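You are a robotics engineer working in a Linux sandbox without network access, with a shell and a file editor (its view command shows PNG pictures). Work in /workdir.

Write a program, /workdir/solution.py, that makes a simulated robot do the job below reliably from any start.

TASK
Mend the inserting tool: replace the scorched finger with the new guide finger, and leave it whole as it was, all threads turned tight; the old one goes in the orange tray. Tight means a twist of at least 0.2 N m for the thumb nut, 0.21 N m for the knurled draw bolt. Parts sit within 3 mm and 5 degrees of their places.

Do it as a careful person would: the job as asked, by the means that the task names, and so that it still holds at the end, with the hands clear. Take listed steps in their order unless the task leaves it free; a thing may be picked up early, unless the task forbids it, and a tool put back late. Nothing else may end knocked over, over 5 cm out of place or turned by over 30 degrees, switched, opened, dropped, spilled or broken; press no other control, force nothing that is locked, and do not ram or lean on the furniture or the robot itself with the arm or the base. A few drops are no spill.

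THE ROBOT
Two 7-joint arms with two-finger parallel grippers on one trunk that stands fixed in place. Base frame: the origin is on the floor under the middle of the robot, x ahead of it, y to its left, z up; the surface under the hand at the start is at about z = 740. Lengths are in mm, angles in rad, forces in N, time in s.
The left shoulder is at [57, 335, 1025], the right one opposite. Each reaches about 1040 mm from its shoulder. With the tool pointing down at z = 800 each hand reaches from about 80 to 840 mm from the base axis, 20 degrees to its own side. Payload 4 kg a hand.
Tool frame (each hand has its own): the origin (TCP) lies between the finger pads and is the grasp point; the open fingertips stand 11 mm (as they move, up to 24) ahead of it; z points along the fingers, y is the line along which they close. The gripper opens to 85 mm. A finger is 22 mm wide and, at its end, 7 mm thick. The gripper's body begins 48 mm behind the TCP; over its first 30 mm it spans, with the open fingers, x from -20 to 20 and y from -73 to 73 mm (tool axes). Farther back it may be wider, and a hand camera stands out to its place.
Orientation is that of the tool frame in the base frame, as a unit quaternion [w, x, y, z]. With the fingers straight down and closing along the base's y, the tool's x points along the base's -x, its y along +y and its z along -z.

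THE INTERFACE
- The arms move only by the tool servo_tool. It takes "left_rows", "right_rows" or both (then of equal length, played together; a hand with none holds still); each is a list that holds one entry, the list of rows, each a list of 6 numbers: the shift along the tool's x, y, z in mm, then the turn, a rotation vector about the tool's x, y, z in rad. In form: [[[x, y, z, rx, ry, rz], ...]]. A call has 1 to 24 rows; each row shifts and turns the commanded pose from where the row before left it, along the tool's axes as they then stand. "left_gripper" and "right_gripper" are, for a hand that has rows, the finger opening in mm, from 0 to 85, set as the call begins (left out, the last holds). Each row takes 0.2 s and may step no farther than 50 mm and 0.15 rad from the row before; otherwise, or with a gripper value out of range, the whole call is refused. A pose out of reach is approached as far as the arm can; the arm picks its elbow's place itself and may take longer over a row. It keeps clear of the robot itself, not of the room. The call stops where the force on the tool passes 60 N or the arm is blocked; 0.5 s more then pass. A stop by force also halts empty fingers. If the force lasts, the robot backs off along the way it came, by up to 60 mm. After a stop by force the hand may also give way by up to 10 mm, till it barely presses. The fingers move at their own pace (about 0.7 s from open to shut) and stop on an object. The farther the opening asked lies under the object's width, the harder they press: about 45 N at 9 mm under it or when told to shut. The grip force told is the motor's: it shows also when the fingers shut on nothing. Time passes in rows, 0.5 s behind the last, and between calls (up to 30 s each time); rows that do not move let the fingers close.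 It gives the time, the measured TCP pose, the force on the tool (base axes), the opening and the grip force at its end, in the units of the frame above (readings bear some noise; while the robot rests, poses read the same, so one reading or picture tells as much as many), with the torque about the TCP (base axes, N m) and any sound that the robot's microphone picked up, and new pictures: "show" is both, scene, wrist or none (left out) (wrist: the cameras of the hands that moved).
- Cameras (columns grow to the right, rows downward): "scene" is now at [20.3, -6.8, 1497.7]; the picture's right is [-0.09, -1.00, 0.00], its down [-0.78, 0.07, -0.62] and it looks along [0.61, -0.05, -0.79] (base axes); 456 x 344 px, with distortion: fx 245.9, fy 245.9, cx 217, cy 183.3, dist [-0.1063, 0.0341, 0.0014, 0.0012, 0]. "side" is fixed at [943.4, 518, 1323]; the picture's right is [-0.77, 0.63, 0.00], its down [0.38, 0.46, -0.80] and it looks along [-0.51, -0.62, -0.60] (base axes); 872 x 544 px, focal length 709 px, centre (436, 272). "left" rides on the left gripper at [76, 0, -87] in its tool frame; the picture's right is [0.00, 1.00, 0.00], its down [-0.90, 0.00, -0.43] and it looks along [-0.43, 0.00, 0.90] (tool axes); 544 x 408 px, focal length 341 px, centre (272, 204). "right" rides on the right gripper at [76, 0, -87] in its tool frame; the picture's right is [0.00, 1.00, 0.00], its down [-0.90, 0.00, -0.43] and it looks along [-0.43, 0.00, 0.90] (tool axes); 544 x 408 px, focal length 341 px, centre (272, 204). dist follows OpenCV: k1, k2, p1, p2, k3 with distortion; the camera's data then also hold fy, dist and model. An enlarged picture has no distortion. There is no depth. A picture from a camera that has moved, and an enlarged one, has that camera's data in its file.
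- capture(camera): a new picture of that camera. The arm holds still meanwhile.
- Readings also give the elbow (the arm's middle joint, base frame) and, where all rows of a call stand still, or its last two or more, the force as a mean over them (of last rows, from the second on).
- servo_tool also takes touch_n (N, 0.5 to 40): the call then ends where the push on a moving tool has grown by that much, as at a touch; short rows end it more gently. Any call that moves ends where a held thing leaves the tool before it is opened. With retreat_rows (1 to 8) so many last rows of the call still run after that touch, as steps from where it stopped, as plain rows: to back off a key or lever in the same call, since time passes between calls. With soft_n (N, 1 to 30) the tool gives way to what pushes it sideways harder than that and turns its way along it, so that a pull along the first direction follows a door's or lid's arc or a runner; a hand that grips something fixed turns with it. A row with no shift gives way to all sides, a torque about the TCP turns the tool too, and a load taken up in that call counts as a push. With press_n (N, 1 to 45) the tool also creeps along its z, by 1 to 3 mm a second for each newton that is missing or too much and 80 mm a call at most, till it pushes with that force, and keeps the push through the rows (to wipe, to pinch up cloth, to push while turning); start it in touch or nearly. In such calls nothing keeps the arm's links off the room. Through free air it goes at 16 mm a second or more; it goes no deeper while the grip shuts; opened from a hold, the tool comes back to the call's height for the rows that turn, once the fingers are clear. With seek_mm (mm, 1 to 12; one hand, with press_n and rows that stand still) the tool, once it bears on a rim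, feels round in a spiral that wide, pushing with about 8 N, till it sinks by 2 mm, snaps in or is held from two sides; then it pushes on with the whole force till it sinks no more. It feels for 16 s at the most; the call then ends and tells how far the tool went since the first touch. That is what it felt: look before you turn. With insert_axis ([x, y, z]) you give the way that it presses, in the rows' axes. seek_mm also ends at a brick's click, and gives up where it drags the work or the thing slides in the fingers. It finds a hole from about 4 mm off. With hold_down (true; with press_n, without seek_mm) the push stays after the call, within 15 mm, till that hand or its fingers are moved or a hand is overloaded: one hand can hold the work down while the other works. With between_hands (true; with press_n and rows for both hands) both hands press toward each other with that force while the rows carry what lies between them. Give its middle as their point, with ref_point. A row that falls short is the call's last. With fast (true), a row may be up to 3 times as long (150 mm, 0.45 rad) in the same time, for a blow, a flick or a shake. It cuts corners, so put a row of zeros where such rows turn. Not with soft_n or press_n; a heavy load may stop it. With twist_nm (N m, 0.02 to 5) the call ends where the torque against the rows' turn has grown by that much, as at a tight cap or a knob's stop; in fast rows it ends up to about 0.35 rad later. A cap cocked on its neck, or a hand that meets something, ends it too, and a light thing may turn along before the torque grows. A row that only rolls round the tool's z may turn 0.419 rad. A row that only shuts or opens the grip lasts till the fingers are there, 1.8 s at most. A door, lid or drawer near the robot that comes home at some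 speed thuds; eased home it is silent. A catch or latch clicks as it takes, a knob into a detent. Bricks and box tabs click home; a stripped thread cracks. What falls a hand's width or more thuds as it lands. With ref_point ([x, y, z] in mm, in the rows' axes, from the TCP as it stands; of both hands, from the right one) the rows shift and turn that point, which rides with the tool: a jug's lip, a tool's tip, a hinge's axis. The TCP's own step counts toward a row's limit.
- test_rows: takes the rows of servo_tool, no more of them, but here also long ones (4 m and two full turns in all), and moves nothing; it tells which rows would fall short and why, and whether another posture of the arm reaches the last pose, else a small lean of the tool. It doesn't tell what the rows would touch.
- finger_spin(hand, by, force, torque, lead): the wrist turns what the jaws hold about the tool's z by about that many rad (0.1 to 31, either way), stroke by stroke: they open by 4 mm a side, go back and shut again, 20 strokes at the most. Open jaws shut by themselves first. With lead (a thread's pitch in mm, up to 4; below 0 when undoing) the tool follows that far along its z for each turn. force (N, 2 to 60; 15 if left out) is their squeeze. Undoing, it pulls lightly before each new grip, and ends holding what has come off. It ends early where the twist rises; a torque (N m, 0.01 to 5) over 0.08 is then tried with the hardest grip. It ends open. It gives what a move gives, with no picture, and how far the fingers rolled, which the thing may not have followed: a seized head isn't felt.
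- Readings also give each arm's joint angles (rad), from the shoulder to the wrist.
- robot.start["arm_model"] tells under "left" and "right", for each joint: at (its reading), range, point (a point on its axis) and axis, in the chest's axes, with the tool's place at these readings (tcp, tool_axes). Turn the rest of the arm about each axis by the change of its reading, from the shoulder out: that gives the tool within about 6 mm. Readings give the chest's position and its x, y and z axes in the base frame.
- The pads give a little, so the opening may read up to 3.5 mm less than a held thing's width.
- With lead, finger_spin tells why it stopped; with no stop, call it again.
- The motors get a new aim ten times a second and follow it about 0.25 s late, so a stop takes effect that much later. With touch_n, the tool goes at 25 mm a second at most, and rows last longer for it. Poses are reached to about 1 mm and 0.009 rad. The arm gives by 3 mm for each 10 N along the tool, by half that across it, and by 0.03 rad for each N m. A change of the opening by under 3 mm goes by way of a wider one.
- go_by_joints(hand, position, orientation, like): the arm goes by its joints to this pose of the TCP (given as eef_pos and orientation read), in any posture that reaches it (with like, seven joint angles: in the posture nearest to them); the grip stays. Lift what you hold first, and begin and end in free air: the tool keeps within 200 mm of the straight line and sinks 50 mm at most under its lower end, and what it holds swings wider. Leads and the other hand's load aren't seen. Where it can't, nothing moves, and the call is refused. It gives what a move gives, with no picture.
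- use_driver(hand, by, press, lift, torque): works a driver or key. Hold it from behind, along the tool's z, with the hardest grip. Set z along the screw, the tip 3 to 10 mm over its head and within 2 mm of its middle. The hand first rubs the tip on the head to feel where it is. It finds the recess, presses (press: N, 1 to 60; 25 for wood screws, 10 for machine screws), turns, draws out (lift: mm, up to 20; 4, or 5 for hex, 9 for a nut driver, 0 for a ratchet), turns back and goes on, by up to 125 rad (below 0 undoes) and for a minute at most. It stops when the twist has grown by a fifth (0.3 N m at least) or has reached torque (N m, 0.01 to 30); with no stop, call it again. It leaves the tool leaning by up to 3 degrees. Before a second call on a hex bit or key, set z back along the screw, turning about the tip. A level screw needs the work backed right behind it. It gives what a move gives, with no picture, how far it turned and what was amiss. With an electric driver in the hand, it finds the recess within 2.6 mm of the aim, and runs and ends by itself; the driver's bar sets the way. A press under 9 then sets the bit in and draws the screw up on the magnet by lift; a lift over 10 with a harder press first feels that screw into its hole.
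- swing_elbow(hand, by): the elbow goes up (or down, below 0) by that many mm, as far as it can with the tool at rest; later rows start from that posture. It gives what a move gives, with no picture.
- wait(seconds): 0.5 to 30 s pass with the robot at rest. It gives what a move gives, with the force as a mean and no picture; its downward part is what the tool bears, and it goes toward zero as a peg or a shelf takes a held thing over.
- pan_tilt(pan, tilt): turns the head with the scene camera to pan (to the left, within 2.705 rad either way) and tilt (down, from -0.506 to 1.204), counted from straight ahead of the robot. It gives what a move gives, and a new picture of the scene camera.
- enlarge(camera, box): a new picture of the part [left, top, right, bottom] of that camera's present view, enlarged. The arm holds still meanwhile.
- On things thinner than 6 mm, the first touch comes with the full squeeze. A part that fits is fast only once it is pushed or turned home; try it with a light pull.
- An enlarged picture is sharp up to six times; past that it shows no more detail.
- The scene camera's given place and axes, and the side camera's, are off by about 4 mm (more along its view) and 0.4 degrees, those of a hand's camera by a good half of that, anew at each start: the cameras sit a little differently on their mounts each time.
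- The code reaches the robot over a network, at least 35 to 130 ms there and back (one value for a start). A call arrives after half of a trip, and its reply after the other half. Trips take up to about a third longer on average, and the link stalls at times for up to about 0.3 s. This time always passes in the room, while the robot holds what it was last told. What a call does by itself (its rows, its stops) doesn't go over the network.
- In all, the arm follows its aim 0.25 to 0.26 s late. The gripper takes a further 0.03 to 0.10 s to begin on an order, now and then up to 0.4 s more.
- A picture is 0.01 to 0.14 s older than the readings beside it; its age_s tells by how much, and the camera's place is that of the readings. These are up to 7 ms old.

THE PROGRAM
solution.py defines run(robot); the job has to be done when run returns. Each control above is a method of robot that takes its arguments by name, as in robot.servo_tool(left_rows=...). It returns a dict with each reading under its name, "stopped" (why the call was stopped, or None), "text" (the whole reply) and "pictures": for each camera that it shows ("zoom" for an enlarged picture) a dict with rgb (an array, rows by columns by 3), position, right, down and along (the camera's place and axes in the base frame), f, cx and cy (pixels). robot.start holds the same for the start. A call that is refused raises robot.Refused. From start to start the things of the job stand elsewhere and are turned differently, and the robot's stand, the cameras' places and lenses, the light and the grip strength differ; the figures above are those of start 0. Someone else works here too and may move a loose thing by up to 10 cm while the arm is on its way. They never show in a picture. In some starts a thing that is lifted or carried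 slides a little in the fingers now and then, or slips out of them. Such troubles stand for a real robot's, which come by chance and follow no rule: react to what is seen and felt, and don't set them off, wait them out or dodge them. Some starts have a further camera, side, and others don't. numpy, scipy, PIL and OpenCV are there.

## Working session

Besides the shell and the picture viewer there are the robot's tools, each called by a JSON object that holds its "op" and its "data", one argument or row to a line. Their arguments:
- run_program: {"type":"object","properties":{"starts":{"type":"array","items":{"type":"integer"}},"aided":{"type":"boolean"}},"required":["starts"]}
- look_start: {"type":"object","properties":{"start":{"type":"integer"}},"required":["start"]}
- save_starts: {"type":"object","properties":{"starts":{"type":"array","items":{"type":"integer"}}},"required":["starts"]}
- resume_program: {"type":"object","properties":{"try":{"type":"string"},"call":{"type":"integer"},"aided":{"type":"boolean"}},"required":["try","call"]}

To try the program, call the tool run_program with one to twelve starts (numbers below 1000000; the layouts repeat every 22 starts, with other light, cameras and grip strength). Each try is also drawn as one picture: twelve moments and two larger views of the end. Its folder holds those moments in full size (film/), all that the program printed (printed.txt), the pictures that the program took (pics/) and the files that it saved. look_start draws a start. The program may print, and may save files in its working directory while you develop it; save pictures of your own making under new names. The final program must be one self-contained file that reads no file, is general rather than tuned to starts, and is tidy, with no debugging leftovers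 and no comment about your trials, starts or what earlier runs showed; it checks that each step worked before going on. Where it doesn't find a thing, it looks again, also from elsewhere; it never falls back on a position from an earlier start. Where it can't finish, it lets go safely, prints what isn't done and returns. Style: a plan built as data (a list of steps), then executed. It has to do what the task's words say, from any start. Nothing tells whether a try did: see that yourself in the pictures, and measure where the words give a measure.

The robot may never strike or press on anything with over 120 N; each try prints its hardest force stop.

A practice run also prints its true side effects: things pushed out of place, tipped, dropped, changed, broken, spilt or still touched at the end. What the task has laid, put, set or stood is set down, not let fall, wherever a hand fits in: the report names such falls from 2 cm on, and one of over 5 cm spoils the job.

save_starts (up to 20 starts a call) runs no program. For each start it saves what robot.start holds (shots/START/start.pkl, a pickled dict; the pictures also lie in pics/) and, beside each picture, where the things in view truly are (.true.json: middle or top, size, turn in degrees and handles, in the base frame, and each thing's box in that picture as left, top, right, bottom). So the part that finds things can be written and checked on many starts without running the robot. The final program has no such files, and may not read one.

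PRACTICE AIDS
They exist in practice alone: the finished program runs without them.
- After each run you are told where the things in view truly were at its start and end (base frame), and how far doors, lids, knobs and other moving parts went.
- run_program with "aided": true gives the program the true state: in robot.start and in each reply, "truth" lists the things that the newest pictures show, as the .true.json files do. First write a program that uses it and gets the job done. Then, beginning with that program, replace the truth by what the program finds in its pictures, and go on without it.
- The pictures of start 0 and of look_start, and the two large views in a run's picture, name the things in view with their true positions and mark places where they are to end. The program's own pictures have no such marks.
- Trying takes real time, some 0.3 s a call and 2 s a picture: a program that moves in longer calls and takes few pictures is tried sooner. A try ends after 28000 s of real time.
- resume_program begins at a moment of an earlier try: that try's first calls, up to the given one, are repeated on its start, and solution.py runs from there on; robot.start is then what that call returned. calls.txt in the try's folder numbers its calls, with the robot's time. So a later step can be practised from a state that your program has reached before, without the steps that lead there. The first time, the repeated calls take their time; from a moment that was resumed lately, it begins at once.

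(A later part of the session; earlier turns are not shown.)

```bash
cd /workdir && python3 mk.py final && cp solution.py sol_070.py && rm -rf src_070 && cp -r src src_070 && wc -l solution.py && python3 -m pyflakes solution.py; tail -45 solution.py; sed -n 300,502p src/f_job.py
```

```text
1818 solution.py
        for step in (unload, open_up, self.withdraw) if self.arm else ():
            try:
                step()
            except Exception as trouble:
                print(f"While leaving off: {trouble}.")


# ---------------------------------------------------------------- the plan

PLAN = [
    ("find_tool",), ("survey",),
    ("unscrew", "draw bolt"), ("bring", "draw bolt", "table"),
    ("bring", "guide cap", "table"),
    ("bring", "stripper", "table"),
    ("unscrew", "first nut"), ("bring", "first nut", "table"),
    ("unscrew", "second nut"), ("bring", "second nut", "table"),
    ("bring", "clamp ring", "table"),
    ("find_scorched",), ("bring", "scorched finger", "tray"), ("check_place", "scorched finger", "tray"),
    ("bring", "new finger", "tool"), ("check_stands", "new finger"),
    ("bring", "clamp ring", "tool"),
    ("bring", "second nut", "tool"), ("screw_on", "second nut"),
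    ("bring", "first nut", "tool"), ("screw_on", "first nut"), ("check_tight", "second nut"),
    ("bring", "stripper", "tool"),
    ("bring", "guide cap", "tool"),
    ("bring", "draw bolt", "tool"), ("screw_on", "draw bolt"),
    ("inspect",), ("withdraw",),
]


def in_words(step):
    skill, *names = step
    return skill.replace("_", " ") + (f" ({', '.join(names)})" if names else "")


def run(robot):
    worker = Worker(robot)
    for index, (skill, *names) in enumerate(PLAN):
        try:
            getattr(worker, skill)(*names)
        except Exception as trouble:
            print(f"Stopped: {trouble}.")
            print(f"Not done: {'; '.join(map(in_words, PLAN[index:]))}.")
            worker.stand_down()
            return
    print("The tool is mended.")

        if thing.place == "hand":
            picks = [(0, self.arm, self.arm.hold)]
        else:
            picks = [(grip.cost + effort(arm, grip, thing) + 2.5 * (arm is not self.arm)
                      + 4 * sum(map(grip.resembles, thing.shunned)), arm, grip)
                     for arm in self.arms for grip in thing.kind.grips]
        for first, arm, grip in sorted(picks, key=lambda pick: pick[0]):
            if first < bound and thing.place != "hand":
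                first += tightness(grip, thing)
            for goal in goals:
                if first + goal.cost > bound - 0.3 or goal.place in grip.barred:
                    break
                for spin in (-grip.yaw, np.pi - grip.yaw) if lying(goal.Q) else (0,):
                    spun = replace(goal, Q=goal.Q @ about_z(spin))
                    total = first + goal.cost + effort(arm, grip, spun)
                    total += tightness(grip, spun) if total < bound else 0
                    if total < bound:
                        best, bound = Move(arm, grip, spun), total
        return best

    def table_goals(self, thing, rest):
        """Places on the table that are near, roomy and well within the arm's reach."""
        kind, goals = thing.kind, []
        for Q in turned_round(about_z(bearing(thing.Q[:, 0])) @ rest, 12 if kind.fold or lying(rest) else 8):
            costs, spots = self.bench.spots(thing, Q)
            reach = np.linalg.norm((spots - self.arm.shoulder)[:, :2], axis=1)
            costs += np.linalg.norm((spots - thing.p)[:, :2], axis=1) / 120 + 0.1 * norm(turn_of(Q @ thing.Q.T))
            costs += np.exp((reach - 720) / 12) + np.exp((330 - reach) / 30)
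            goals += [Goal(costs[k], "table", kind.resting(at(spots[k], self.body.p[2]), Q), Q)
                      for k in np.argsort(costs)[:16]]
        return goals

    def toppling_goals(self, thing):
        """A finger that the hand cannot lay flat is let go with its foot on the table, and then looked for."""
        return [replace(goal, place="lost") for tilt in (68, 55) for goal in self.table_goals(thing, tipped(tilt))]

    def seat_goals(self, thing):
        p, Q = thing.seat
        if thing.kind is NUT:
            Q = self.thread_pose(thing, 0)[1] @ hand_axes(0).T
        return [Goal(0 if a == 0 or thing.kind.thread else 2.5, "tool", p + UP * thing.kind.thread, Q @ about_z(a))
                for a in around(thing.kind.fold or 12)]

    def holder_goals(self):
        holder = self.bench.things["holder"]
        return [Goal(0, "holder", holder.p + 4 * UP, holder.Q @ about_z(a)) for a in around(2)]

    def tray_goals(self):
        """The finger's foot comes down to one side of the tray's floor, so that it lies down across the middle."""
        floor = self.bench.things["tray"].p + 7 * UP
        costs = {70: 0, 62: 0.6, 52: 2, 40: 5, 85: 5}
        return [Goal(cost, "tray", floor - 39 * unit(flat(Q[:, 2])), Q)
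                for tilt, cost in costs.items() for Q in turned_round(tipped(tilt), 16)]

    # ------------------------------------------------------------ handling parts

    def pick(self, thing, place):
        """Take a part with the hand and the grip that suit where it is to go."""
        self.use(self.choose(thing, place).arm)
        if thing.place == "holder":
            self.locate(self.bench.things["holder"])
            goal = min(self.holder_goals(), key=lambda goal: norm(goal.Q - thing.Q))
            thing.p, thing.Q = goal.p, goal.Q
        elif thing.place == "table":
            self.locate(thing)
        move = self.choose(thing, place)
        self.use(move.arm)
        self.take(thing, move.grip)

    def grasp(self, thing, grip):
        p, R = grip.hand(thing.p, thing.Q)
        self.travel(p + UP * self.HOVER, R, grip.opening)
        self.arm.settle(p + UP * self.HOVER, R)
        if not self.descend(p, R) or not self.closes_on(grip, p, R):
            self.give_way(thing, grip)
        self.arm.hold_on(thing, grip.barring("tool") if thing.place == "tool" else grip)

    def take(self, thing, grip):
        """Grip a part and lift it free."""
        arm, place = self.arm, thing.place
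        p, R = grip.hand(thing.p, thing.Q)
        self.grasp(thing, grip)
        for limit in (8, 14):
            if not arm.move(p + UP * (thing.kind.rise if place in SEATED else 15), R, speed=25, touch_n=limit):
                return
        self.lower(p, R, 3)
        self.let_go(place)
        thing.shunned += (grip,)
        if thing.kind.thread and place == "tool":
            self.unscrew(thing.name)
        raise Missed(f"the {thing.name} did not come free")

    def descend(self, p, R):
        """Go down round a part with open fingers. Returns whether nothing was in the way."""
        return not self.arm.move(p, R, speed=25, touch_n=5) or self.arm.aim_p[2] < p[2] + 3

    def closes_on(self, grip, p, R, squeeze=0.0, within=0.6):
        self.arm.settle(p, R, within)
        self.arm.fingers(squeeze)
        return -4.5 < self.arm.opening - grip.width < 3.5

    def give_way(self, thing, grip):
        """After a miss: a part in its seat gets a second try, any other is looked for."""
        self.arm.fingers(grip.opening)
        self.back_off()
        if thing.place not in SEATED or thing.shunned:
            thing.place = "lost"
        thing.shunned += (grip,)
        raise Missed(f"the fingers did not find the {thing.name}")

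    def back_off(self):
        p = self.arm.aim_p + UP * self.HOVER
        self.arm.go(p, self.arm.eased(p, self.arm.aim_R, 6), speed=70)

    def let_go(self, place):
        arm = self.arm
        arm.held.place, arm.held = place, None
        arm.fingers(arm.hold.opening)
        self.back_off()

    def lower(self, p, R, limit, beyond=7):
        """Go down to just below p, gently at the end. Returns how far over p the hand was stopped."""
        arm = self.arm
        if not (arm.aim_p[2] > p[2] + 9 and arm.move(p + 6 * UP, R, speed=22, touch_n=limit)):
            arm.move(p - beyond * UP, R, speed=10, touch_n=limit)
        return arm.aim_p[2] - p[2]

    def warmth(self, view, patch, without=None):
        """The share of a patch on which the view shows warm colours, known things apart."""
        area = view.mask([Piece(patch)]) > (view.hidden | view.mask(self.bench.pieces(without), margin=8))
        return view.likeness("warm")[area].mean() if area.any() else float(without is not None)

    def put_down(self, goal):
        """Set the held part down on the table or in the tray, after a last look at the spot."""
        arm, thing, hold, tray = self.arm, self.arm.held, self.arm.hold, self.bench.things["tray"]
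        hand, R = hold.hand(goal.p, goal.Q)
        under = (goal.p + thing.kind.points @ goal.Q.T) * [1, 1, 0] + self.body.p[2] * UP
        askew = bool(thing.shunned)     # after a failure the part may hang lower than it is thought to
        hover, limit, early = (80, 7, 80) if askew else (self.HOVER, 3, 9)
        self.travel(hand + hover * UP, R)
        view = arm.look()
        if goal.place == "tray":
            as_expected = self.warmth(view, tray.p + disc(45, 4), tray) > 0.85
        else:
            as_expected = self.warmth(view, np.concatenate([under + shift for shift in disc(20, 0)])) < 0.08
        if as_expected:
            height = self.lower(hand, R, limit, beyond=15)
            swivels = thing.kind in (FINGER, SCORCHED)      # between the pads, too easily for the touch to be felt
            if height < early and (height > -14 or swivels):
                thing.p, thing.Q = at(thing.p, goal.p[2]), goal.Q
                return self.let_go(goal.place)
            thing.shunned += (hold,)
            self.back_off()
        print(f"the place for the {thing.name} is not as it was; choosing anew")
        if goal.place != "tray":
            self.bench.give_up(under.mean(0), 60)

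    def insert(self, goal):
        """Put the held part into its seat or, where it will not go in, lift it clear again."""
        arm, thing = self.arm, self.arm.held
        seated = self.feel_in(goal)
        if seated or arm.move(arm.aim_p + UP * max(goal.p[2] + thing.kind.rise - thing.p[2], 0), speed=25, touch_n=12):
            thing.p, thing.Q = goal.p, goal.Q
            self.let_go(goal.place)
            if not seated:
                raise Missed(f"the {thing.name} is stuck short of its seat")

    def feel_in(self, goal):
        """Lower the held part over its seat, feeling round where it catches. Returns whether it has gone in."""
        arm, thing, hold = self.arm, self.arm.held, self.arm.hold
        hand, R = hold.hand(goal.p, goal.Q)
        if thing.kind is NUT:
            R = arm.rolled(hand, R, -self.STROKE / 2)
        above, centre, lowest = hand + UP * thing.kind.rise, hand, np.inf
        self.travel(above + 12 * UP, arm.eased(above + 12 * UP, R, 6))
        if not arm.move(above, R, speed=25, rest=1, touch_n=5):
            arm.settle(above, R)
        for i, shift in enumerate(FEELING_ROUND):
            if thing.kind is RING and self.has_slid():      # askew, it would jam on the studs
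                print(f"the {thing.name} has slid in the hand; setting it straight")
                arm.move(*arm.hold.hand(thing.p + 9 * UP, goal.Q), speed=10, touch_n=20)
                return False
            if i:
                arm.move(arm.aim_p + 3 * UP, R, speed=20)
                arm.move(at(centre + shift, arm.aim_p[2]), R, speed=20, touch_n=8)
            height = (self.lower_bolt if thing.kind is BOLT else self.lower)(centre + shift, R, 7 if i else 4)
            if height < -6:
                break
            if height < lowest - 3:
                centre, lowest = at(arm.aim_p, hand[2]), height
            if height < thing.kind.leeway and (thing.kind is not NUT or self.starts_thread()):
                if height > 1 and not thing.kind.thread:
                    self.press_home()
                return True
        print(f"the {thing.name} does not go in; gripping it anew")
        thing.shunned += (hold,)
        arm.hold = hold.barring(goal.place)
        return False

    def has_slid(self):
        """Look at the held part; if it has moved between the fingers, note how it sits now."""
        arm, thing = self.arm, self.arm.held
python3.13: No module named pyflakes
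```

{"op": "run_program", "data": {
  "starts": [132,133,134,135,136,137,138,139,140,141,142,143],
  "aided": false
}}

```text
start 132: the program ran to its end; ended at 1124 s after 551 calls; force stops 0; side effects: none; picture: runs/070_start132/film.png
truly, at the start (base frame, mm): guide finger middle [605.0, 80.0, 797.0], turned -90.0 degrees; guide finger middle [622.0, 90.0, 797.0], turned -30.0 degrees; guide finger middle [605.0, 120.0, 797.0], turned 90.0 degrees; guide finger middle [665.0, -110.0, 783.0], turned -90.0 degrees; guide finger middle [588.0, 90.0, 797.0], turned -150.0 degrees; clamp ring middle [605.0, 100.0, 784.0], turned -90.0 degrees; bronze stripper middle [605.0, 100.0, 814.0], turned -90.0 degrees; guide cap middle [605.0, 100.0, 839.0], turned -90.0 degrees; thumb nut middle [605.0, 162.0, 798.0], turned -90.0 degrees; thumb nut middle [605.0, 38.0, 799.0], turned -90.0 degrees; knurled draw bolt middle [605.0, 100.0, 818.0], turned -90.0 degrees; scorched finger middle [588.0, 110.0, 797.0], turned 150.0 degrees; orange tray top [564.0, -111.0, 744.0], turned -5.0 degrees; orange tray middle [564.0, -111.0, 755.0], turned -5.0 degrees
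truly, at the end (base frame, mm): guide finger middle [605.0, 80.0, 797.0], turned -90.0 degrees; guide finger middle [622.0, 90.0, 797.0], turned -30.0 degrees; guide finger middle [587.0, 110.0, 797.0], turned 150.0 degrees; guide finger middle [587.0, 90.0, 797.0], turned -149.0 degrees; clamp ring middle [605.0, 100.0, 784.0], turned -90.0 degrees; bronze stripper middle [605.0, 100.0, 814.0], turned -96.0 degrees; guide cap middle [605.0, 100.0, 839.0], turned -90.0 degrees; thumb nut middle [605.0, 162.0, 798.0], turned 120.0 degrees; thumb nut middle [605.0, 38.0, 798.0], turned 96.0 degrees; knurled draw bolt middle [605.0, 100.0, 818.0], turned 55.0 degrees; scorched finger middle [561.0, -121.0, 747.0], turned 157.0 degrees; orange tray top [564.0, -111.0, 744.0], turned -5.0 degrees
the clamp ring has slid in the hand; setting it straight
The tool is mended.

start 133: the program ran to its end; ended at 1173 s after 603 calls; force stops 0; side effects: none; picture: runs/070_start133/film.png
truly, at the start (base frame, mm): guide finger middle [555.0, 30.0, 797.0], turned -90.0 degrees; guide finger middle [572.0, 40.0, 797.0], turned -30.0 degrees; guide finger middle [572.0, 60.0, 797.0], turned 30.0 degrees; guide finger middle [555.0, 70.0, 797.0], turned 90.0 degrees; guide finger middle [615.0, -160.0, 783.0], turned -90.0 degrees; guide finger middle [538.0, 40.0, 797.0], turned -150.0 degrees; clamp ring middle [555.0, 50.0, 784.0], turned -90.0 degrees; bronze stripper middle [555.0, 50.0, 814.0], turned -90.0 degrees; guide cap middle [555.0, 50.0, 839.0], turned -90.0 degrees; thumb nut middle [555.0, 112.0, 798.0], turned -90.0 degrees; thumb nut middle [555.0, -12.0, 799.0], turned -90.0 degrees; knurled draw bolt middle [555.0, 50.0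, 818.0], turned -90.0 degrees; scorched finger middle [538.0, 60.0, 797.0], turned 150.0 degrees; orange tray top [500.0, -93.0, 744.0], turned -10.0 degrees; orange tray middle [500.0, -93.0, 755.0], turned -10.0 degrees; inserting tool leaflet middle [776.0, 26.0, 873.0], turned -78.0 degrees
truly, at the end (base frame, mm): guide finger middle [555.0, 30.0, 797.0], turned -90.0 degrees; guide finger middle [555.0, 71.0, 797.0], turned 90.0 degrees; guide finger middle [537.0, 61.0, 797.0], turned 150.0 degrees; guide finger middle [537.0, 40.0, 797.0], turned -150.0 degrees; clamp ring middle [554.0, 50.0, 784.0], turned -90.0 degrees; bronze stripper middle [555.0, 50.0, 814.0], turned 56.0 degrees; guide cap middle [554.0, 50.0, 839.0], turned 0.0 degrees; thumb nut middle [555.0, 112.0, 798.0], turned 162.0 degrees; thumb nut middle [555.0, -12.0, 798.0], turned -99.0 degrees; knurled draw bolt middle [555.0, 50.0, 818.0], turned 24.0 degrees; scorched finger middle [485.0, -109.0, 747.0], turned 136.0 degrees; orange tray top [500.0, -93.0, 744.0], turned -10.0 degrees; cross screwdriver middle [420.0, 740.0, 755.0], turned 86.0 degrees
the clamp ring has slid in the hand; setting it straight
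the clamp ring has slid in the hand; setting it straight
the stripper slipped out of the hand; trying again
the guide cap is not as it was left; looking for it
The tool is mended.

start 134: the program ran to its end; ended at 1115 s after 578 calls; force stops 0; side effects: none; picture: runs/070_start134/film.png
truly, at the start (base frame, mm): guide finger middle [455.0, 630.0, 797.0], turned -90.0 degrees; guide finger middle [472.0, 640.0, 797.0], turned -30.0 degrees; guide finger middle [515.0, 440.0, 783.0], turned -90.0 degrees; guide finger middle [438.0, 640.0, 797.0], turned -150.0 degrees; clamp ring middle [455.0, 650.0, 784.0], turned -90.0 degrees; bronze stripper middle [455.0, 650.0, 814.0], turned -90.0 degrees; guide cap middle [455.0, 650.0, 839.0], turned -90.0 degrees; thumb nut middle [455.0, 712.0, 798.0], turned -90.0 degrees; thumb nut middle [455.0, 588.0, 799.0], turned -90.0 degrees; knurled draw bolt middle [455.0, 650.0, 818.0], turned -90.0 degrees; scorched finger middle [438.0, 660.0, 797.0], turned 150.0 degrees; orange tray top [385.0, 330.0, 744.0], turned -90.0 degrees; inserting tool leaflet middle [722.0, 699.0, 873.0], turned -96.0 degrees; orange tray middle [385.0, 330.0, 755.0], turned -90.0 degrees
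truly, at the end (base frame, mm): guide finger middle [455.0, 630.0, 797.0], turned -90.0 degrees; guide finger middle [472.0, 640.0, 797.0], turned -30.0 degrees; guide finger middle [437.0, 660.0, 797.0], turned 150.0 degrees; guide finger middle [437.0, 640.0, 797.0], turned -150.0 degrees; clamp ring middle [455.0, 650.0, 784.0], turned -90.0 degrees; bronze stripper middle [455.0, 650.0, 814.0], turned -90.0 degrees; guide cap middle [454.0, 650.0, 839.0], turned 0.0 degrees; thumb nut middle [455.0, 712.0, 798.0], turned 159.0 degrees; thumb nut middle [455.0, 588.0, 798.0], turned 48.0 degrees; knurled draw bolt middle [455.0, 650.0, 818.0], turned 13.0 degrees; scorched finger middle [384.0, 326.0, 748.0], turned 67.0 degrees; orange tray top [385.0, 330.0, 744.0], turned -90.0 degrees; orange tray middle [385.0, 330.0, 755.0], turned -90.0 degrees
the fingers did not find the guide cap; trying again
The tool is mended.

start 135: the program ran to its end; ended at 1140 s after 596 calls; force stops 0; side effects: none; picture: runs/070_start135/film.png
truly, at the start (base frame, mm): guide finger middle [455.0, 630.0, 797.0], turned -90.0 degrees; guide finger middle [472.0, 640.0, 797.0], turned -30.0 degrees; guide finger middle [472.0, 660.0, 797.0], turned 30.0 degrees; guide finger middle [455.0, 670.0, 797.0], turned 90.0 degrees; guide finger middle [515.0, 440.0, 783.0], turned -90.0 degrees; guide finger middle [438.0, 640.0, 797.0], turned -150.0 degrees; clamp ring middle [455.0, 650.0, 784.0], turned -90.0 degrees; bronze stripper middle [455.0, 650.0, 814.0], turned -90.0 degrees; guide cap middle [455.0, 650.0, 839.0], turned -90.0 degrees; thumb nut middle [455.0, 712.0, 798.0], turned -90.0 degrees; thumb nut middle [455.0, 588.0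, 799.0], turned -90.0 degrees; knurled draw bolt middle [455.0, 650.0, 818.0], turned -90.0 degrees; scorched finger middle [438.0, 660.0, 797.0], turned 150.0 degrees; orange tray top [385.0, 330.0, 744.0], turned -90.0 degrees; orange tray middle [385.0, 330.0, 755.0], turned -90.0 degrees; inserting tool leaflet middle [656.0, 640.0, 873.0], turned -89.0 degrees
truly, at the end (base frame, mm): guide finger middle [472.0, 640.0, 797.0], turned -30.0 degrees; guide finger middle [473.0, 660.0, 797.0], turned 30.0 degrees; guide finger middle [455.0, 671.0, 797.0], turned 90.0 degrees; guide finger middle [437.0, 660.0, 797.0], turned 150.0 degrees; guide finger middle [437.0, 640.0, 797.0], turned -150.0 degrees; clamp ring middle [455.0, 651.0, 784.0], turned -90.0 degrees; bronze stripper middle [455.0, 650.0, 814.0], turned -88.0 degrees; guide cap middle [455.0, 651.0, 839.0], turned -90.0 degrees; thumb nut middle [455.0, 712.0, 798.0], turned 148.0 degrees; thumb nut middle [455.0, 588.0, 798.0], turned 75.0 degrees; knurled draw bolt middle [455.0, 650.0, 818.0], turned -102.0 degrees; scorched finger middle [383.0, 335.0, 748.0], turned -67.0 degrees; orange tray top [385.0, 330.0, 744.0], turned -90.0 degrees; orange tray middle [385.0, 330.0, 755.0], turned -90.0 degrees
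the draw bolt did not come free; trying again
The tool is mended.

start 136: the program ran to its end; ended at 1228 s after 569 calls; force stops 0; side effects: none; picture: runs/070_start136/film.png
truly, at the start (base frame, mm): guide finger middle [730.0, 62.0, 797.0], turned -15.0 degrees; guide finger middle [725.0, 81.0, 797.0], turned 45.0 degrees; guide finger middle [605.0, -124.0, 783.0], turned -135.0 degrees; guide finger middle [691.0, 72.0, 797.0], turned 165.0 degrees; clamp ring middle [711.0, 67.0, 784.0], turned -135.0 degrees; bronze stripper middle [711.0, 67.0, 814.0], turned -135.0 degrees; guide cap middle [711.0, 67.0, 839.0], turned -135.0 degrees; thumb nut middle [755.0, 111.0, 798.0], turned -135.0 degrees; thumb nut middle [667.0, 23.0, 799.0], turned -135.0 degrees; knurled draw bolt middle [711.0, 67.0, 818.0], turned -135.0 degrees; scorched finger middle [705.0, 86.0, 797.0], turned 105.0 degrees; orange tray top [435.0, -110.0, 744.0], turned -135.0 degrees; orange tray middle [435.0, -110.0, 755.0], turned -135.0 degrees
truly, at the end (base frame, mm): guide finger middle [696.0, 53.0, 797.0], turned -135.0 degrees; guide finger middle [716.0, 48.0, 797.0], turned -75.0 degrees; guide finger middle [730.0, 62.0, 797.0], turned -15.0 degrees; guide finger middle [725.0, 81.0, 797.0], turned 45.0 degrees; guide finger middle [705.0, 87.0, 797.0], turned 105.0 degrees; guide finger middle [691.0, 72.0, 797.0], turned 165.0 degrees; clamp ring middle [710.0, 67.0, 784.0], turned -135.0 degrees; bronze stripper middle [711.0, 68.0, 814.0], turned -133.0 degrees; guide cap middle [711.0, 68.0, 839.0], turned -135.0 degrees; thumb nut middle [755.0, 111.0, 798.0], turned 146.0 degrees; thumb nut middle [667.0, 23.0, 798.0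], turned 4.0 degrees; knurled draw bolt middle [711.0, 67.0, 818.0], turned -15.0 degrees; scorched finger middle [436.0, -110.0, 748.0], turned 68.0 degrees; orange tray top [435.0, -110.0, 744.0], turned -135.0 degrees
The tool is mended.

start 137: the program ran to its end; ended at 1162 s after 536 calls; force stops 0; side effects: none; picture: runs/070_start137/film.png
truly, at the start (base frame, mm): guide finger middle [696.0, 53.0, 797.0], turned -135.0 degrees; guide finger middle [716.0, 48.0, 797.0], turned -75.0 degrees; guide finger middle [725.0, 81.0, 797.0], turned 45.0 degrees; guide finger middle [605.0, -124.0, 783.0], turned -135.0 degrees; guide finger middle [691.0, 72.0, 797.0], turned 165.0 degrees; clamp ring middle [711.0, 67.0, 784.0], turned -135.0 degrees; bronze stripper middle [711.0, 67.0, 814.0], turned -135.0 degrees; guide cap middle [711.0, 67.0, 839.0], turned -135.0 degrees; thumb nut middle [755.0, 111.0, 798.0], turned -135.0 degrees; thumb nut middle [667.0, 23.0, 799.0], turned -135.0 degrees; knurled draw bolt middle [711.0, 67.0, 818.0], turned -135.0 degrees; scorched finger middle [705.0, 86.0, 797.0], turned 105.0 degrees; orange tray top [435.0, -110.0, 744.0], turned -135.0 degrees; orange tray middle [435.0, -110.0, 755.0], turned -135.0 degrees; inserting tool leaflet middle [870.0, -103.0, 873.0], turned -145.0 degrees
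truly, at the end (base frame, mm): guide finger middle [697.0, 53.0, 797.0], turned -135.0 degrees; guide finger middle [716.0, 48.0, 797.0], turned -75.0 degrees; guide finger middle [725.0, 82.0, 797.0], turned 45.0 degrees; guide finger middle [706.0, 87.0, 797.0], turned 105.0 degrees; guide finger middle [691.0, 72.0, 797.0], turned 165.0 degrees; clamp ring middle [710.0, 68.0, 784.0], turned -135.0 degrees; bronze stripper middle [711.0, 67.0, 814.0], turned -135.0 degrees; guide cap middle [711.0, 68.0, 839.0], turned -135.0 degrees; thumb nut middle [755.0, 111.0, 798.0], turned 67.0 degrees; thumb nut middle [667.0, 23.0, 798.0], turned 1.0 degrees; knurled draw bolt middle [711.0, 67.0, 818.0], turned -3.0 degrees; scorched finger middle [431.0, -113.0, 747.0], turned -44.0 degrees; orange tray top [435.0, -110.0, 744.0], turned -135.0 degrees
The tool is mended.

start 138: the program ran to its end; ended at 1093 s after 530 calls; force stops 0; side effects: none; picture: runs/070_start138/film.png
truly, at the start (base frame, mm): guide finger middle [505.0, 80.0, 797.0], turned -90.0 degrees; guide finger middle [522.0, 90.0, 797.0], turned -30.0 degrees; guide finger middle [505.0, 120.0, 797.0], turned 90.0 degrees; guide finger middle [565.0, -110.0, 783.0], turned -90.0 degrees; guide finger middle [488.0, 90.0, 797.0], turned -150.0 degrees; clamp ring middle [505.0, 100.0, 784.0], turned -90.0 degrees; bronze stripper middle [505.0, 100.0, 814.0], turned -90.0 degrees; guide cap middle [505.0, 100.0, 839.0], turned -90.0 degrees; thumb nut middle [505.0, 162.0, 798.0], turned -90.0 degrees; thumb nut middle [505.0, 38.0, 799.0], turned -90.0 degrees; knurled draw bolt middle [505.0, 100.0, 818.0], turned -90.0 degrees; scorched finger middle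 [488.0, 110.0, 797.0], turned 150.0 degrees; orange tray top [476.0, -119.0, 744.0], turned -175.0 degrees; orange tray middle [476.0, -119.0, 755.0], turned -175.0 degrees; inserting tool leaflet middle [741.0, -18.0, 873.0], turned -74.0 degrees
truly, at the end (base frame, mm): guide finger middle [505.0, 80.0, 797.0], turned -90.0 degrees; guide finger middle [505.0, 120.0, 797.0], turned 90.0 degrees; guide finger middle [487.0, 110.0, 797.0], turned 150.0 degrees; guide finger middle [487.0, 90.0, 797.0], turned -150.0 degrees; clamp ring middle [504.0, 100.0, 784.0], turned -90.0 degrees; bronze stripper middle [505.0, 100.0, 814.0], turned -91.0 degrees; guide cap middle [505.0, 100.0, 839.0], turned -90.0 degrees; thumb nut middle [505.0, 162.0, 798.0], turned 153.0 degrees; thumb nut middle [505.0, 38.0, 798.0], turned 51.0 degrees; knurled draw bolt middle [505.0, 100.0, 818.0], turned -33.0 degrees; scorched finger middle [474.0, -122.0, 747.0], turned 158.0 degrees; orange tray top [476.0, -119.0, 744.0], turned -175.0 degrees; through screw middle [465.0, 657.0, 784.0], turned -90.0 degrees
The tool is mended.

start 139: the program ran to its end; ended at 1172 s after 540 calls; force stops 0; side effects: none; picture: runs/070_start139/film.png
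truly, at the start (base frame, mm): guide finger middle [655.0, 30.0, 797.0], turned -90.0 degrees; guide finger middle [672.0, 40.0, 797.0], turned -30.0 degrees; guide finger middle [672.0, 60.0, 797.0], turned 30.0 degrees; guide finger middle [655.0, 70.0, 797.0], turned 90.0 degrees; guide finger middle [715.0, -160.0, 783.0], turned -90.0 degrees; guide finger middle [638.0, 40.0, 797.0], turned -150.0 degrees; clamp ring middle [655.0, 50.0, 784.0], turned -90.0 degrees; bronze stripper middle [655.0, 50.0, 814.0], turned -90.0 degrees; guide cap middle [655.0, 50.0, 839.0], turned -90.0 degrees; thumb nut middle [655.0, 112.0, 798.0], turned -90.0 degrees; thumb nut middle [655.0, -12.0, 799.0], turned -90.0 degrees; knurled draw bolt middle [655.0, 50.0, 818.0], turned -90.0 degrees; scorched finger middle [638.0, 60.0, 797.0], turned 150.0 degrees; orange tray top [582.0, -88.0, 744.0], turned -21.0 degrees; orange tray middle [582.0, -88.0, 755.0], turned -21.0 degrees
truly, at the end (base frame, mm): guide finger middle [655.0, 30.0, 797.0], turned -90.0 degrees; guide finger middle [673.0, 60.0, 797.0], turned 30.0 degrees; guide finger middle [655.0, 70.0, 797.0], turned 90.0 degrees; guide finger middle [637.0, 60.0, 797.0], turned 150.0 degrees; guide finger middle [637.0, 40.0, 797.0], turned -150.0 degrees; clamp ring middle [655.0, 50.0, 784.0], turned -90.0 degrees; bronze stripper middle [655.0, 50.0, 814.0], turned -90.0 degrees; guide cap middle [655.0, 50.0, 839.0], turned -90.0 degrees; thumb nut middle [655.0, 112.0, 798.0], turned 151.0 degrees; thumb nut middle [655.0, -12.0, 798.0], turned 51.0 degrees; knurled draw bolt middle [655.0, 50.0, 818.0], turned -25.0 degrees; scorched finger middle [582.0, -93.0, 747.0], turned 180.0 degrees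; orange tray top [582.0, -88.0, 744.0], turned -21.0 degrees
The tool is mended.

start 140: the program ran to its end; ended at 1210 s after 543 calls; force stops 0; side effects: none; picture: runs/070_start140/film.png
truly, at the start (base frame, mm): guide finger middle [605.0, -20.0, 797.0], turned -90.0 degrees; guide finger middle [622.0, -10.0, 797.0], turned -30.0 degrees; guide finger middle [605.0, 20.0, 797.0], turned 90.0 degrees; guide finger middle [665.0, -210.0, 783.0], turned -90.0 degrees; guide finger middle [588.0, -10.0, 797.0], turned -150.0 degrees; clamp ring middle [605.0, 0.0, 784.0], turned -90.0 degrees; bronze stripper middle [605.0, 0.0, 814.0], turned -90.0 degrees; guide cap middle [605.0, 0.0, 839.0], turned -90.0 degrees; thumb nut middle [605.0, 62.0, 798.0], turned -90.0 degrees; thumb nut middle [605.0, -62.0, 799.0], turned -90.0 degrees; knurled draw bolt middle [605.0, 0.0, 818.0], turned -90.0 degrees; scorched finger middle [588.0, 10.0, 797.0], turned 150.0 degrees; orange tray top [578.0, -187.0, 744.0], turned 83.0 degrees; orange tray middle [578.0, -187.0, 755.0], turned 83.0 degrees; inserting tool leaflet middle [846.0, -93.0, 873.0], turned -104.0 degrees
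truly, at the end (base frame, mm): guide finger middle [605.0, -20.0, 797.0], turned -90.0 degrees; guide finger middle [605.0, 21.0, 797.0], turned 90.0 degrees; guide finger middle [587.0, 11.0, 797.0], turned 150.0 degrees; guide finger middle [587.0, -10.0, 797.0], turned -150.0 degrees; clamp ring middle [605.0, 1.0, 784.0], turned -90.0 degrees; bronze stripper middle [605.0, 1.0, 814.0], turned -89.0 degrees; guide cap middle [605.0, 1.0, 839.0], turned -90.0 degrees; thumb nut middle [605.0, 62.0, 798.0], turned 157.0 degrees; thumb nut middle [605.0, -62.0, 798.0], turned 107.0 degrees; knurled draw bolt middle [605.0, 0.0, 818.0], turned -14.0 degrees; scorched finger middle [576.0, -195.0, 747.0], turned 157.0 degrees; orange tray top [578.0, -187.0, 744.0], turned 83.0 degrees; cross screwdriver middle [470.0, 690.0, 755.0], turned 86.0 degrees; through screw middle [565.0, 557.0, 784.0], turned -90.0 degrees; through screw middle [565.0, 583.0, 784.0], turned -90.0 degrees
The tool is mended.

start 141: the program ran to its end; ended at 633 s after 277 calls; force stops 0; side effects: none; picture: runs/070_start141/film.png
truly, at the start (base frame, mm): guide finger middle [696.0, 53.0, 797.0], turned -135.0 degrees; guide finger middle [716.0, 48.0, 797.0], turned -75.0 degrees; guide finger middle [730.0, 62.0, 797.0], turned -15.0 degrees; guide finger middle [725.0, 81.0, 797.0], turned 45.0 degrees; guide finger middle [605.0, -124.0, 783.0], turned -135.0 degrees; guide finger middle [691.0, 72.0, 797.0], turned 165.0 degrees; clamp ring middle [711.0, 67.0, 784.0], turned -135.0 degrees; bronze stripper middle [711.0, 67.0, 814.0], turned -135.0 degrees; guide cap middle [711.0, 67.0, 839.0], turned -135.0 degrees; thumb nut middle [755.0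, 111.0, 798.0], turned -135.0 degrees; thumb nut middle [667.0, 23.0, 799.0], turned -135.0 degrees; knurled draw bolt middle [711.0, 67.0, 818.0], turned -135.0 degrees; scorched finger middle [705.0, 86.0, 797.0], turned 105.0 degrees; orange tray top [435.0, -110.0, 744.0], turned -135.0 degrees; orange tray middle [435.0, -110.0, 755.0], turned -135.0 degrees
truly, at the end (base frame, mm): guide finger middle [697.0, 53.0, 797.0], turned -135.0 degrees; guide finger middle [716.0, 48.0, 797.0], turned -75.0 degrees; guide finger middle [730.0, 62.0, 797.0], turned -15.0 degrees; guide finger middle [725.0, 81.0, 797.0], turned 45.0 degrees; guide finger middle [729.0, 13.0, 758.0], turned 49.0 degrees; guide finger middle [691.0, 72.0, 797.0], turned 165.0 degrees; clamp ring middle [478.0, 89.0, 746.0], turned -135.0 degrees; bronze stripper middle [577.0, -29.0, 776.0], turned -134.0 degrees; guide cap middle [697.0, 250.0, 750.0], turned -135.0 degrees; thumb nut middle [639.0, 191.0, 748.0], turned 1.0 degrees; thumb nut middle [499.0, 11.0, 748.0], turned -12.0 degrees; knurled draw bolt middle [561.0, 108.0, 749.0], turned 166.0 degrees; scorched finger middle [430.0, -115.0, 747.0], turned 135.0 degrees; orange tray top [435.0, -110.0, 744.0], turned -135.0 degrees
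the new finger slipped out of the hand; trying again
Stopped: neither hand can move the new finger.
Not done: bring (new finger, tool); check stands (new finger); bring (clamp ring, tool); bring (second nut, tool); screw on (second nut); bring (first nut, tool); screw on (first nut); check tight (second nut); bring (stripper, tool); bring (guide cap, tool); bring (draw bolt, tool); screw on (draw bolt); inspect; withdraw.

start 142: the program ran to its end; ended at 1222 s after 566 calls; force stops 0; side effects: none; picture: runs/070_start142/film.png
truly, at the start (base frame, mm): guide finger middle [696.0, 53.0, 797.0], turned -135.0 degrees; guide finger middle [730.0, 62.0, 797.0], turned -15.0 degrees; guide finger middle [725.0, 81.0, 797.0], turned 45.0 degrees; guide finger middle [605.0, -124.0, 783.0], turned -135.0 degrees; guide finger middle [691.0, 72.0, 797.0], turned 165.0 degrees; clamp ring middle [711.0, 67.0, 784.0], turned -135.0 degrees; bronze stripper middle [711.0, 67.0, 814.0], turned -135.0 degrees; guide cap middle [711.0, 67.0, 839.0], turned -135.0 degrees; thumb nut middle [755.0, 111.0, 798.0], turned -135.0 degrees; thumb nut middle [667.0, 23.0, 799.0], turned -135.0 degrees; knurled draw bolt middle [711.0, 67.0, 818.0], turned -135.0 degrees; scorched finger middle [705.0, 86.0, 797.0], turned 105.0 degrees; orange tray top [435.0, -110.0, 744.0], turned -135.0 degrees; orange tray middle [435.0, -110.0, 755.0], turned -135.0 degrees
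truly, at the end (base frame, mm): guide finger middle [697.0, 53.0, 797.0], turned -135.0 degrees; guide finger middle [716.0, 48.0, 797.0], turned -75.0 degrees; guide finger middle [730.0, 62.0, 797.0], turned -15.0 degrees; guide finger middle [725.0, 82.0, 797.0], turned 45.0 degrees; guide finger middle [705.0, 87.0, 797.0], turned 105.0 degrees; guide finger middle [691.0, 72.0, 797.0], turned 165.0 degrees; clamp ring middle [711.0, 68.0, 784.0], turned -135.0 degrees; bronze stripper middle [711.0, 68.0, 814.0], turned -135.0 degrees; guide cap middle [711.0, 68.0, 839.0], turned -135.0 degrees; thumb nut middle [755.0, 111.0, 798.0], turned 100.0 degrees; thumb nut middle [667.0, 23.0, 798.0], turned 10.0 degrees; knurled draw bolt middle [711.0, 67.0, 818.0], turned -12.0 degrees; scorched finger middle [433.0, -113.0, 747.0], turned -45.0 degrees; orange tray top [435.0, -110.0, 744.0], turned -135.0 degrees
The tool is mended.

start 143: the program ran to its end; ended at 1173 s after 563 calls; force stops 0; side effects: none; picture: runs/070_start143/film.png
truly, at the start (base frame, mm): guide finger middle [696.0, 53.0, 797.0], turned -135.0 degrees; guide finger middle [716.0, 48.0, 797.0], turned -75.0 degrees; guide finger middle [725.0, 81.0, 797.0], turned 45.0 degrees; guide finger middle [605.0, -124.0, 783.0], turned -135.0 degrees; guide finger middle [691.0, 72.0, 797.0], turned 165.0 degrees; clamp ring middle [711.0, 67.0, 784.0], turned -135.0 degrees; bronze stripper middle [711.0, 67.0, 814.0], turned -135.0 degrees; guide cap middle [711.0, 67.0, 839.0], turned -135.0 degrees; thumb nut middle [755.0, 111.0, 798.0], turned -135.0 degrees; thumb nut middle [667.0, 23.0, 799.0], turned -135.0 degrees; knurled draw bolt middle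 [711.0, 67.0, 818.0], turned -135.0 degrees; scorched finger middle [705.0, 86.0, 797.0], turned 105.0 degrees; orange tray top [435.0, -110.0, 744.0], turned -135.0 degrees; orange tray middle [435.0, -110.0, 755.0], turned -135.0 degrees; inserting tool leaflet middle [883.0, -169.0, 873.0], turned -129.0 degrees
truly, at the end (base frame, mm): guide finger middle [696.0, 53.0, 797.0], turned -135.0 degrees; guide finger middle [716.0, 48.0, 797.0], turned -75.0 degrees; guide finger middle [725.0, 82.0, 797.0], turned 45.0 degrees; guide finger middle [705.0, 87.0, 797.0], turned 105.0 degrees; guide finger middle [691.0, 72.0, 797.0], turned 165.0 degrees; clamp ring middle [711.0, 68.0, 784.0], turned -135.0 degrees; bronze stripper middle [710.0, 67.0, 814.0], turned -134.0 degrees; guide cap middle [711.0, 67.0, 839.0], turned -135.0 degrees; thumb nut middle [755.0, 111.0, 798.0], turned 115.0 degrees; thumb nut middle [667.0, 23.0, 798.0], turned -1.0 degrees; knurled draw bolt middle [711.0, 67.0, 818.0], turned -2.0 degrees; scorched finger middle [434.0, -114.0, 747.0], turned -22.0 degrees; orange tray top [435.0, -110.0, 744.0], turned -135.0 degrees
The tool is mended.
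```

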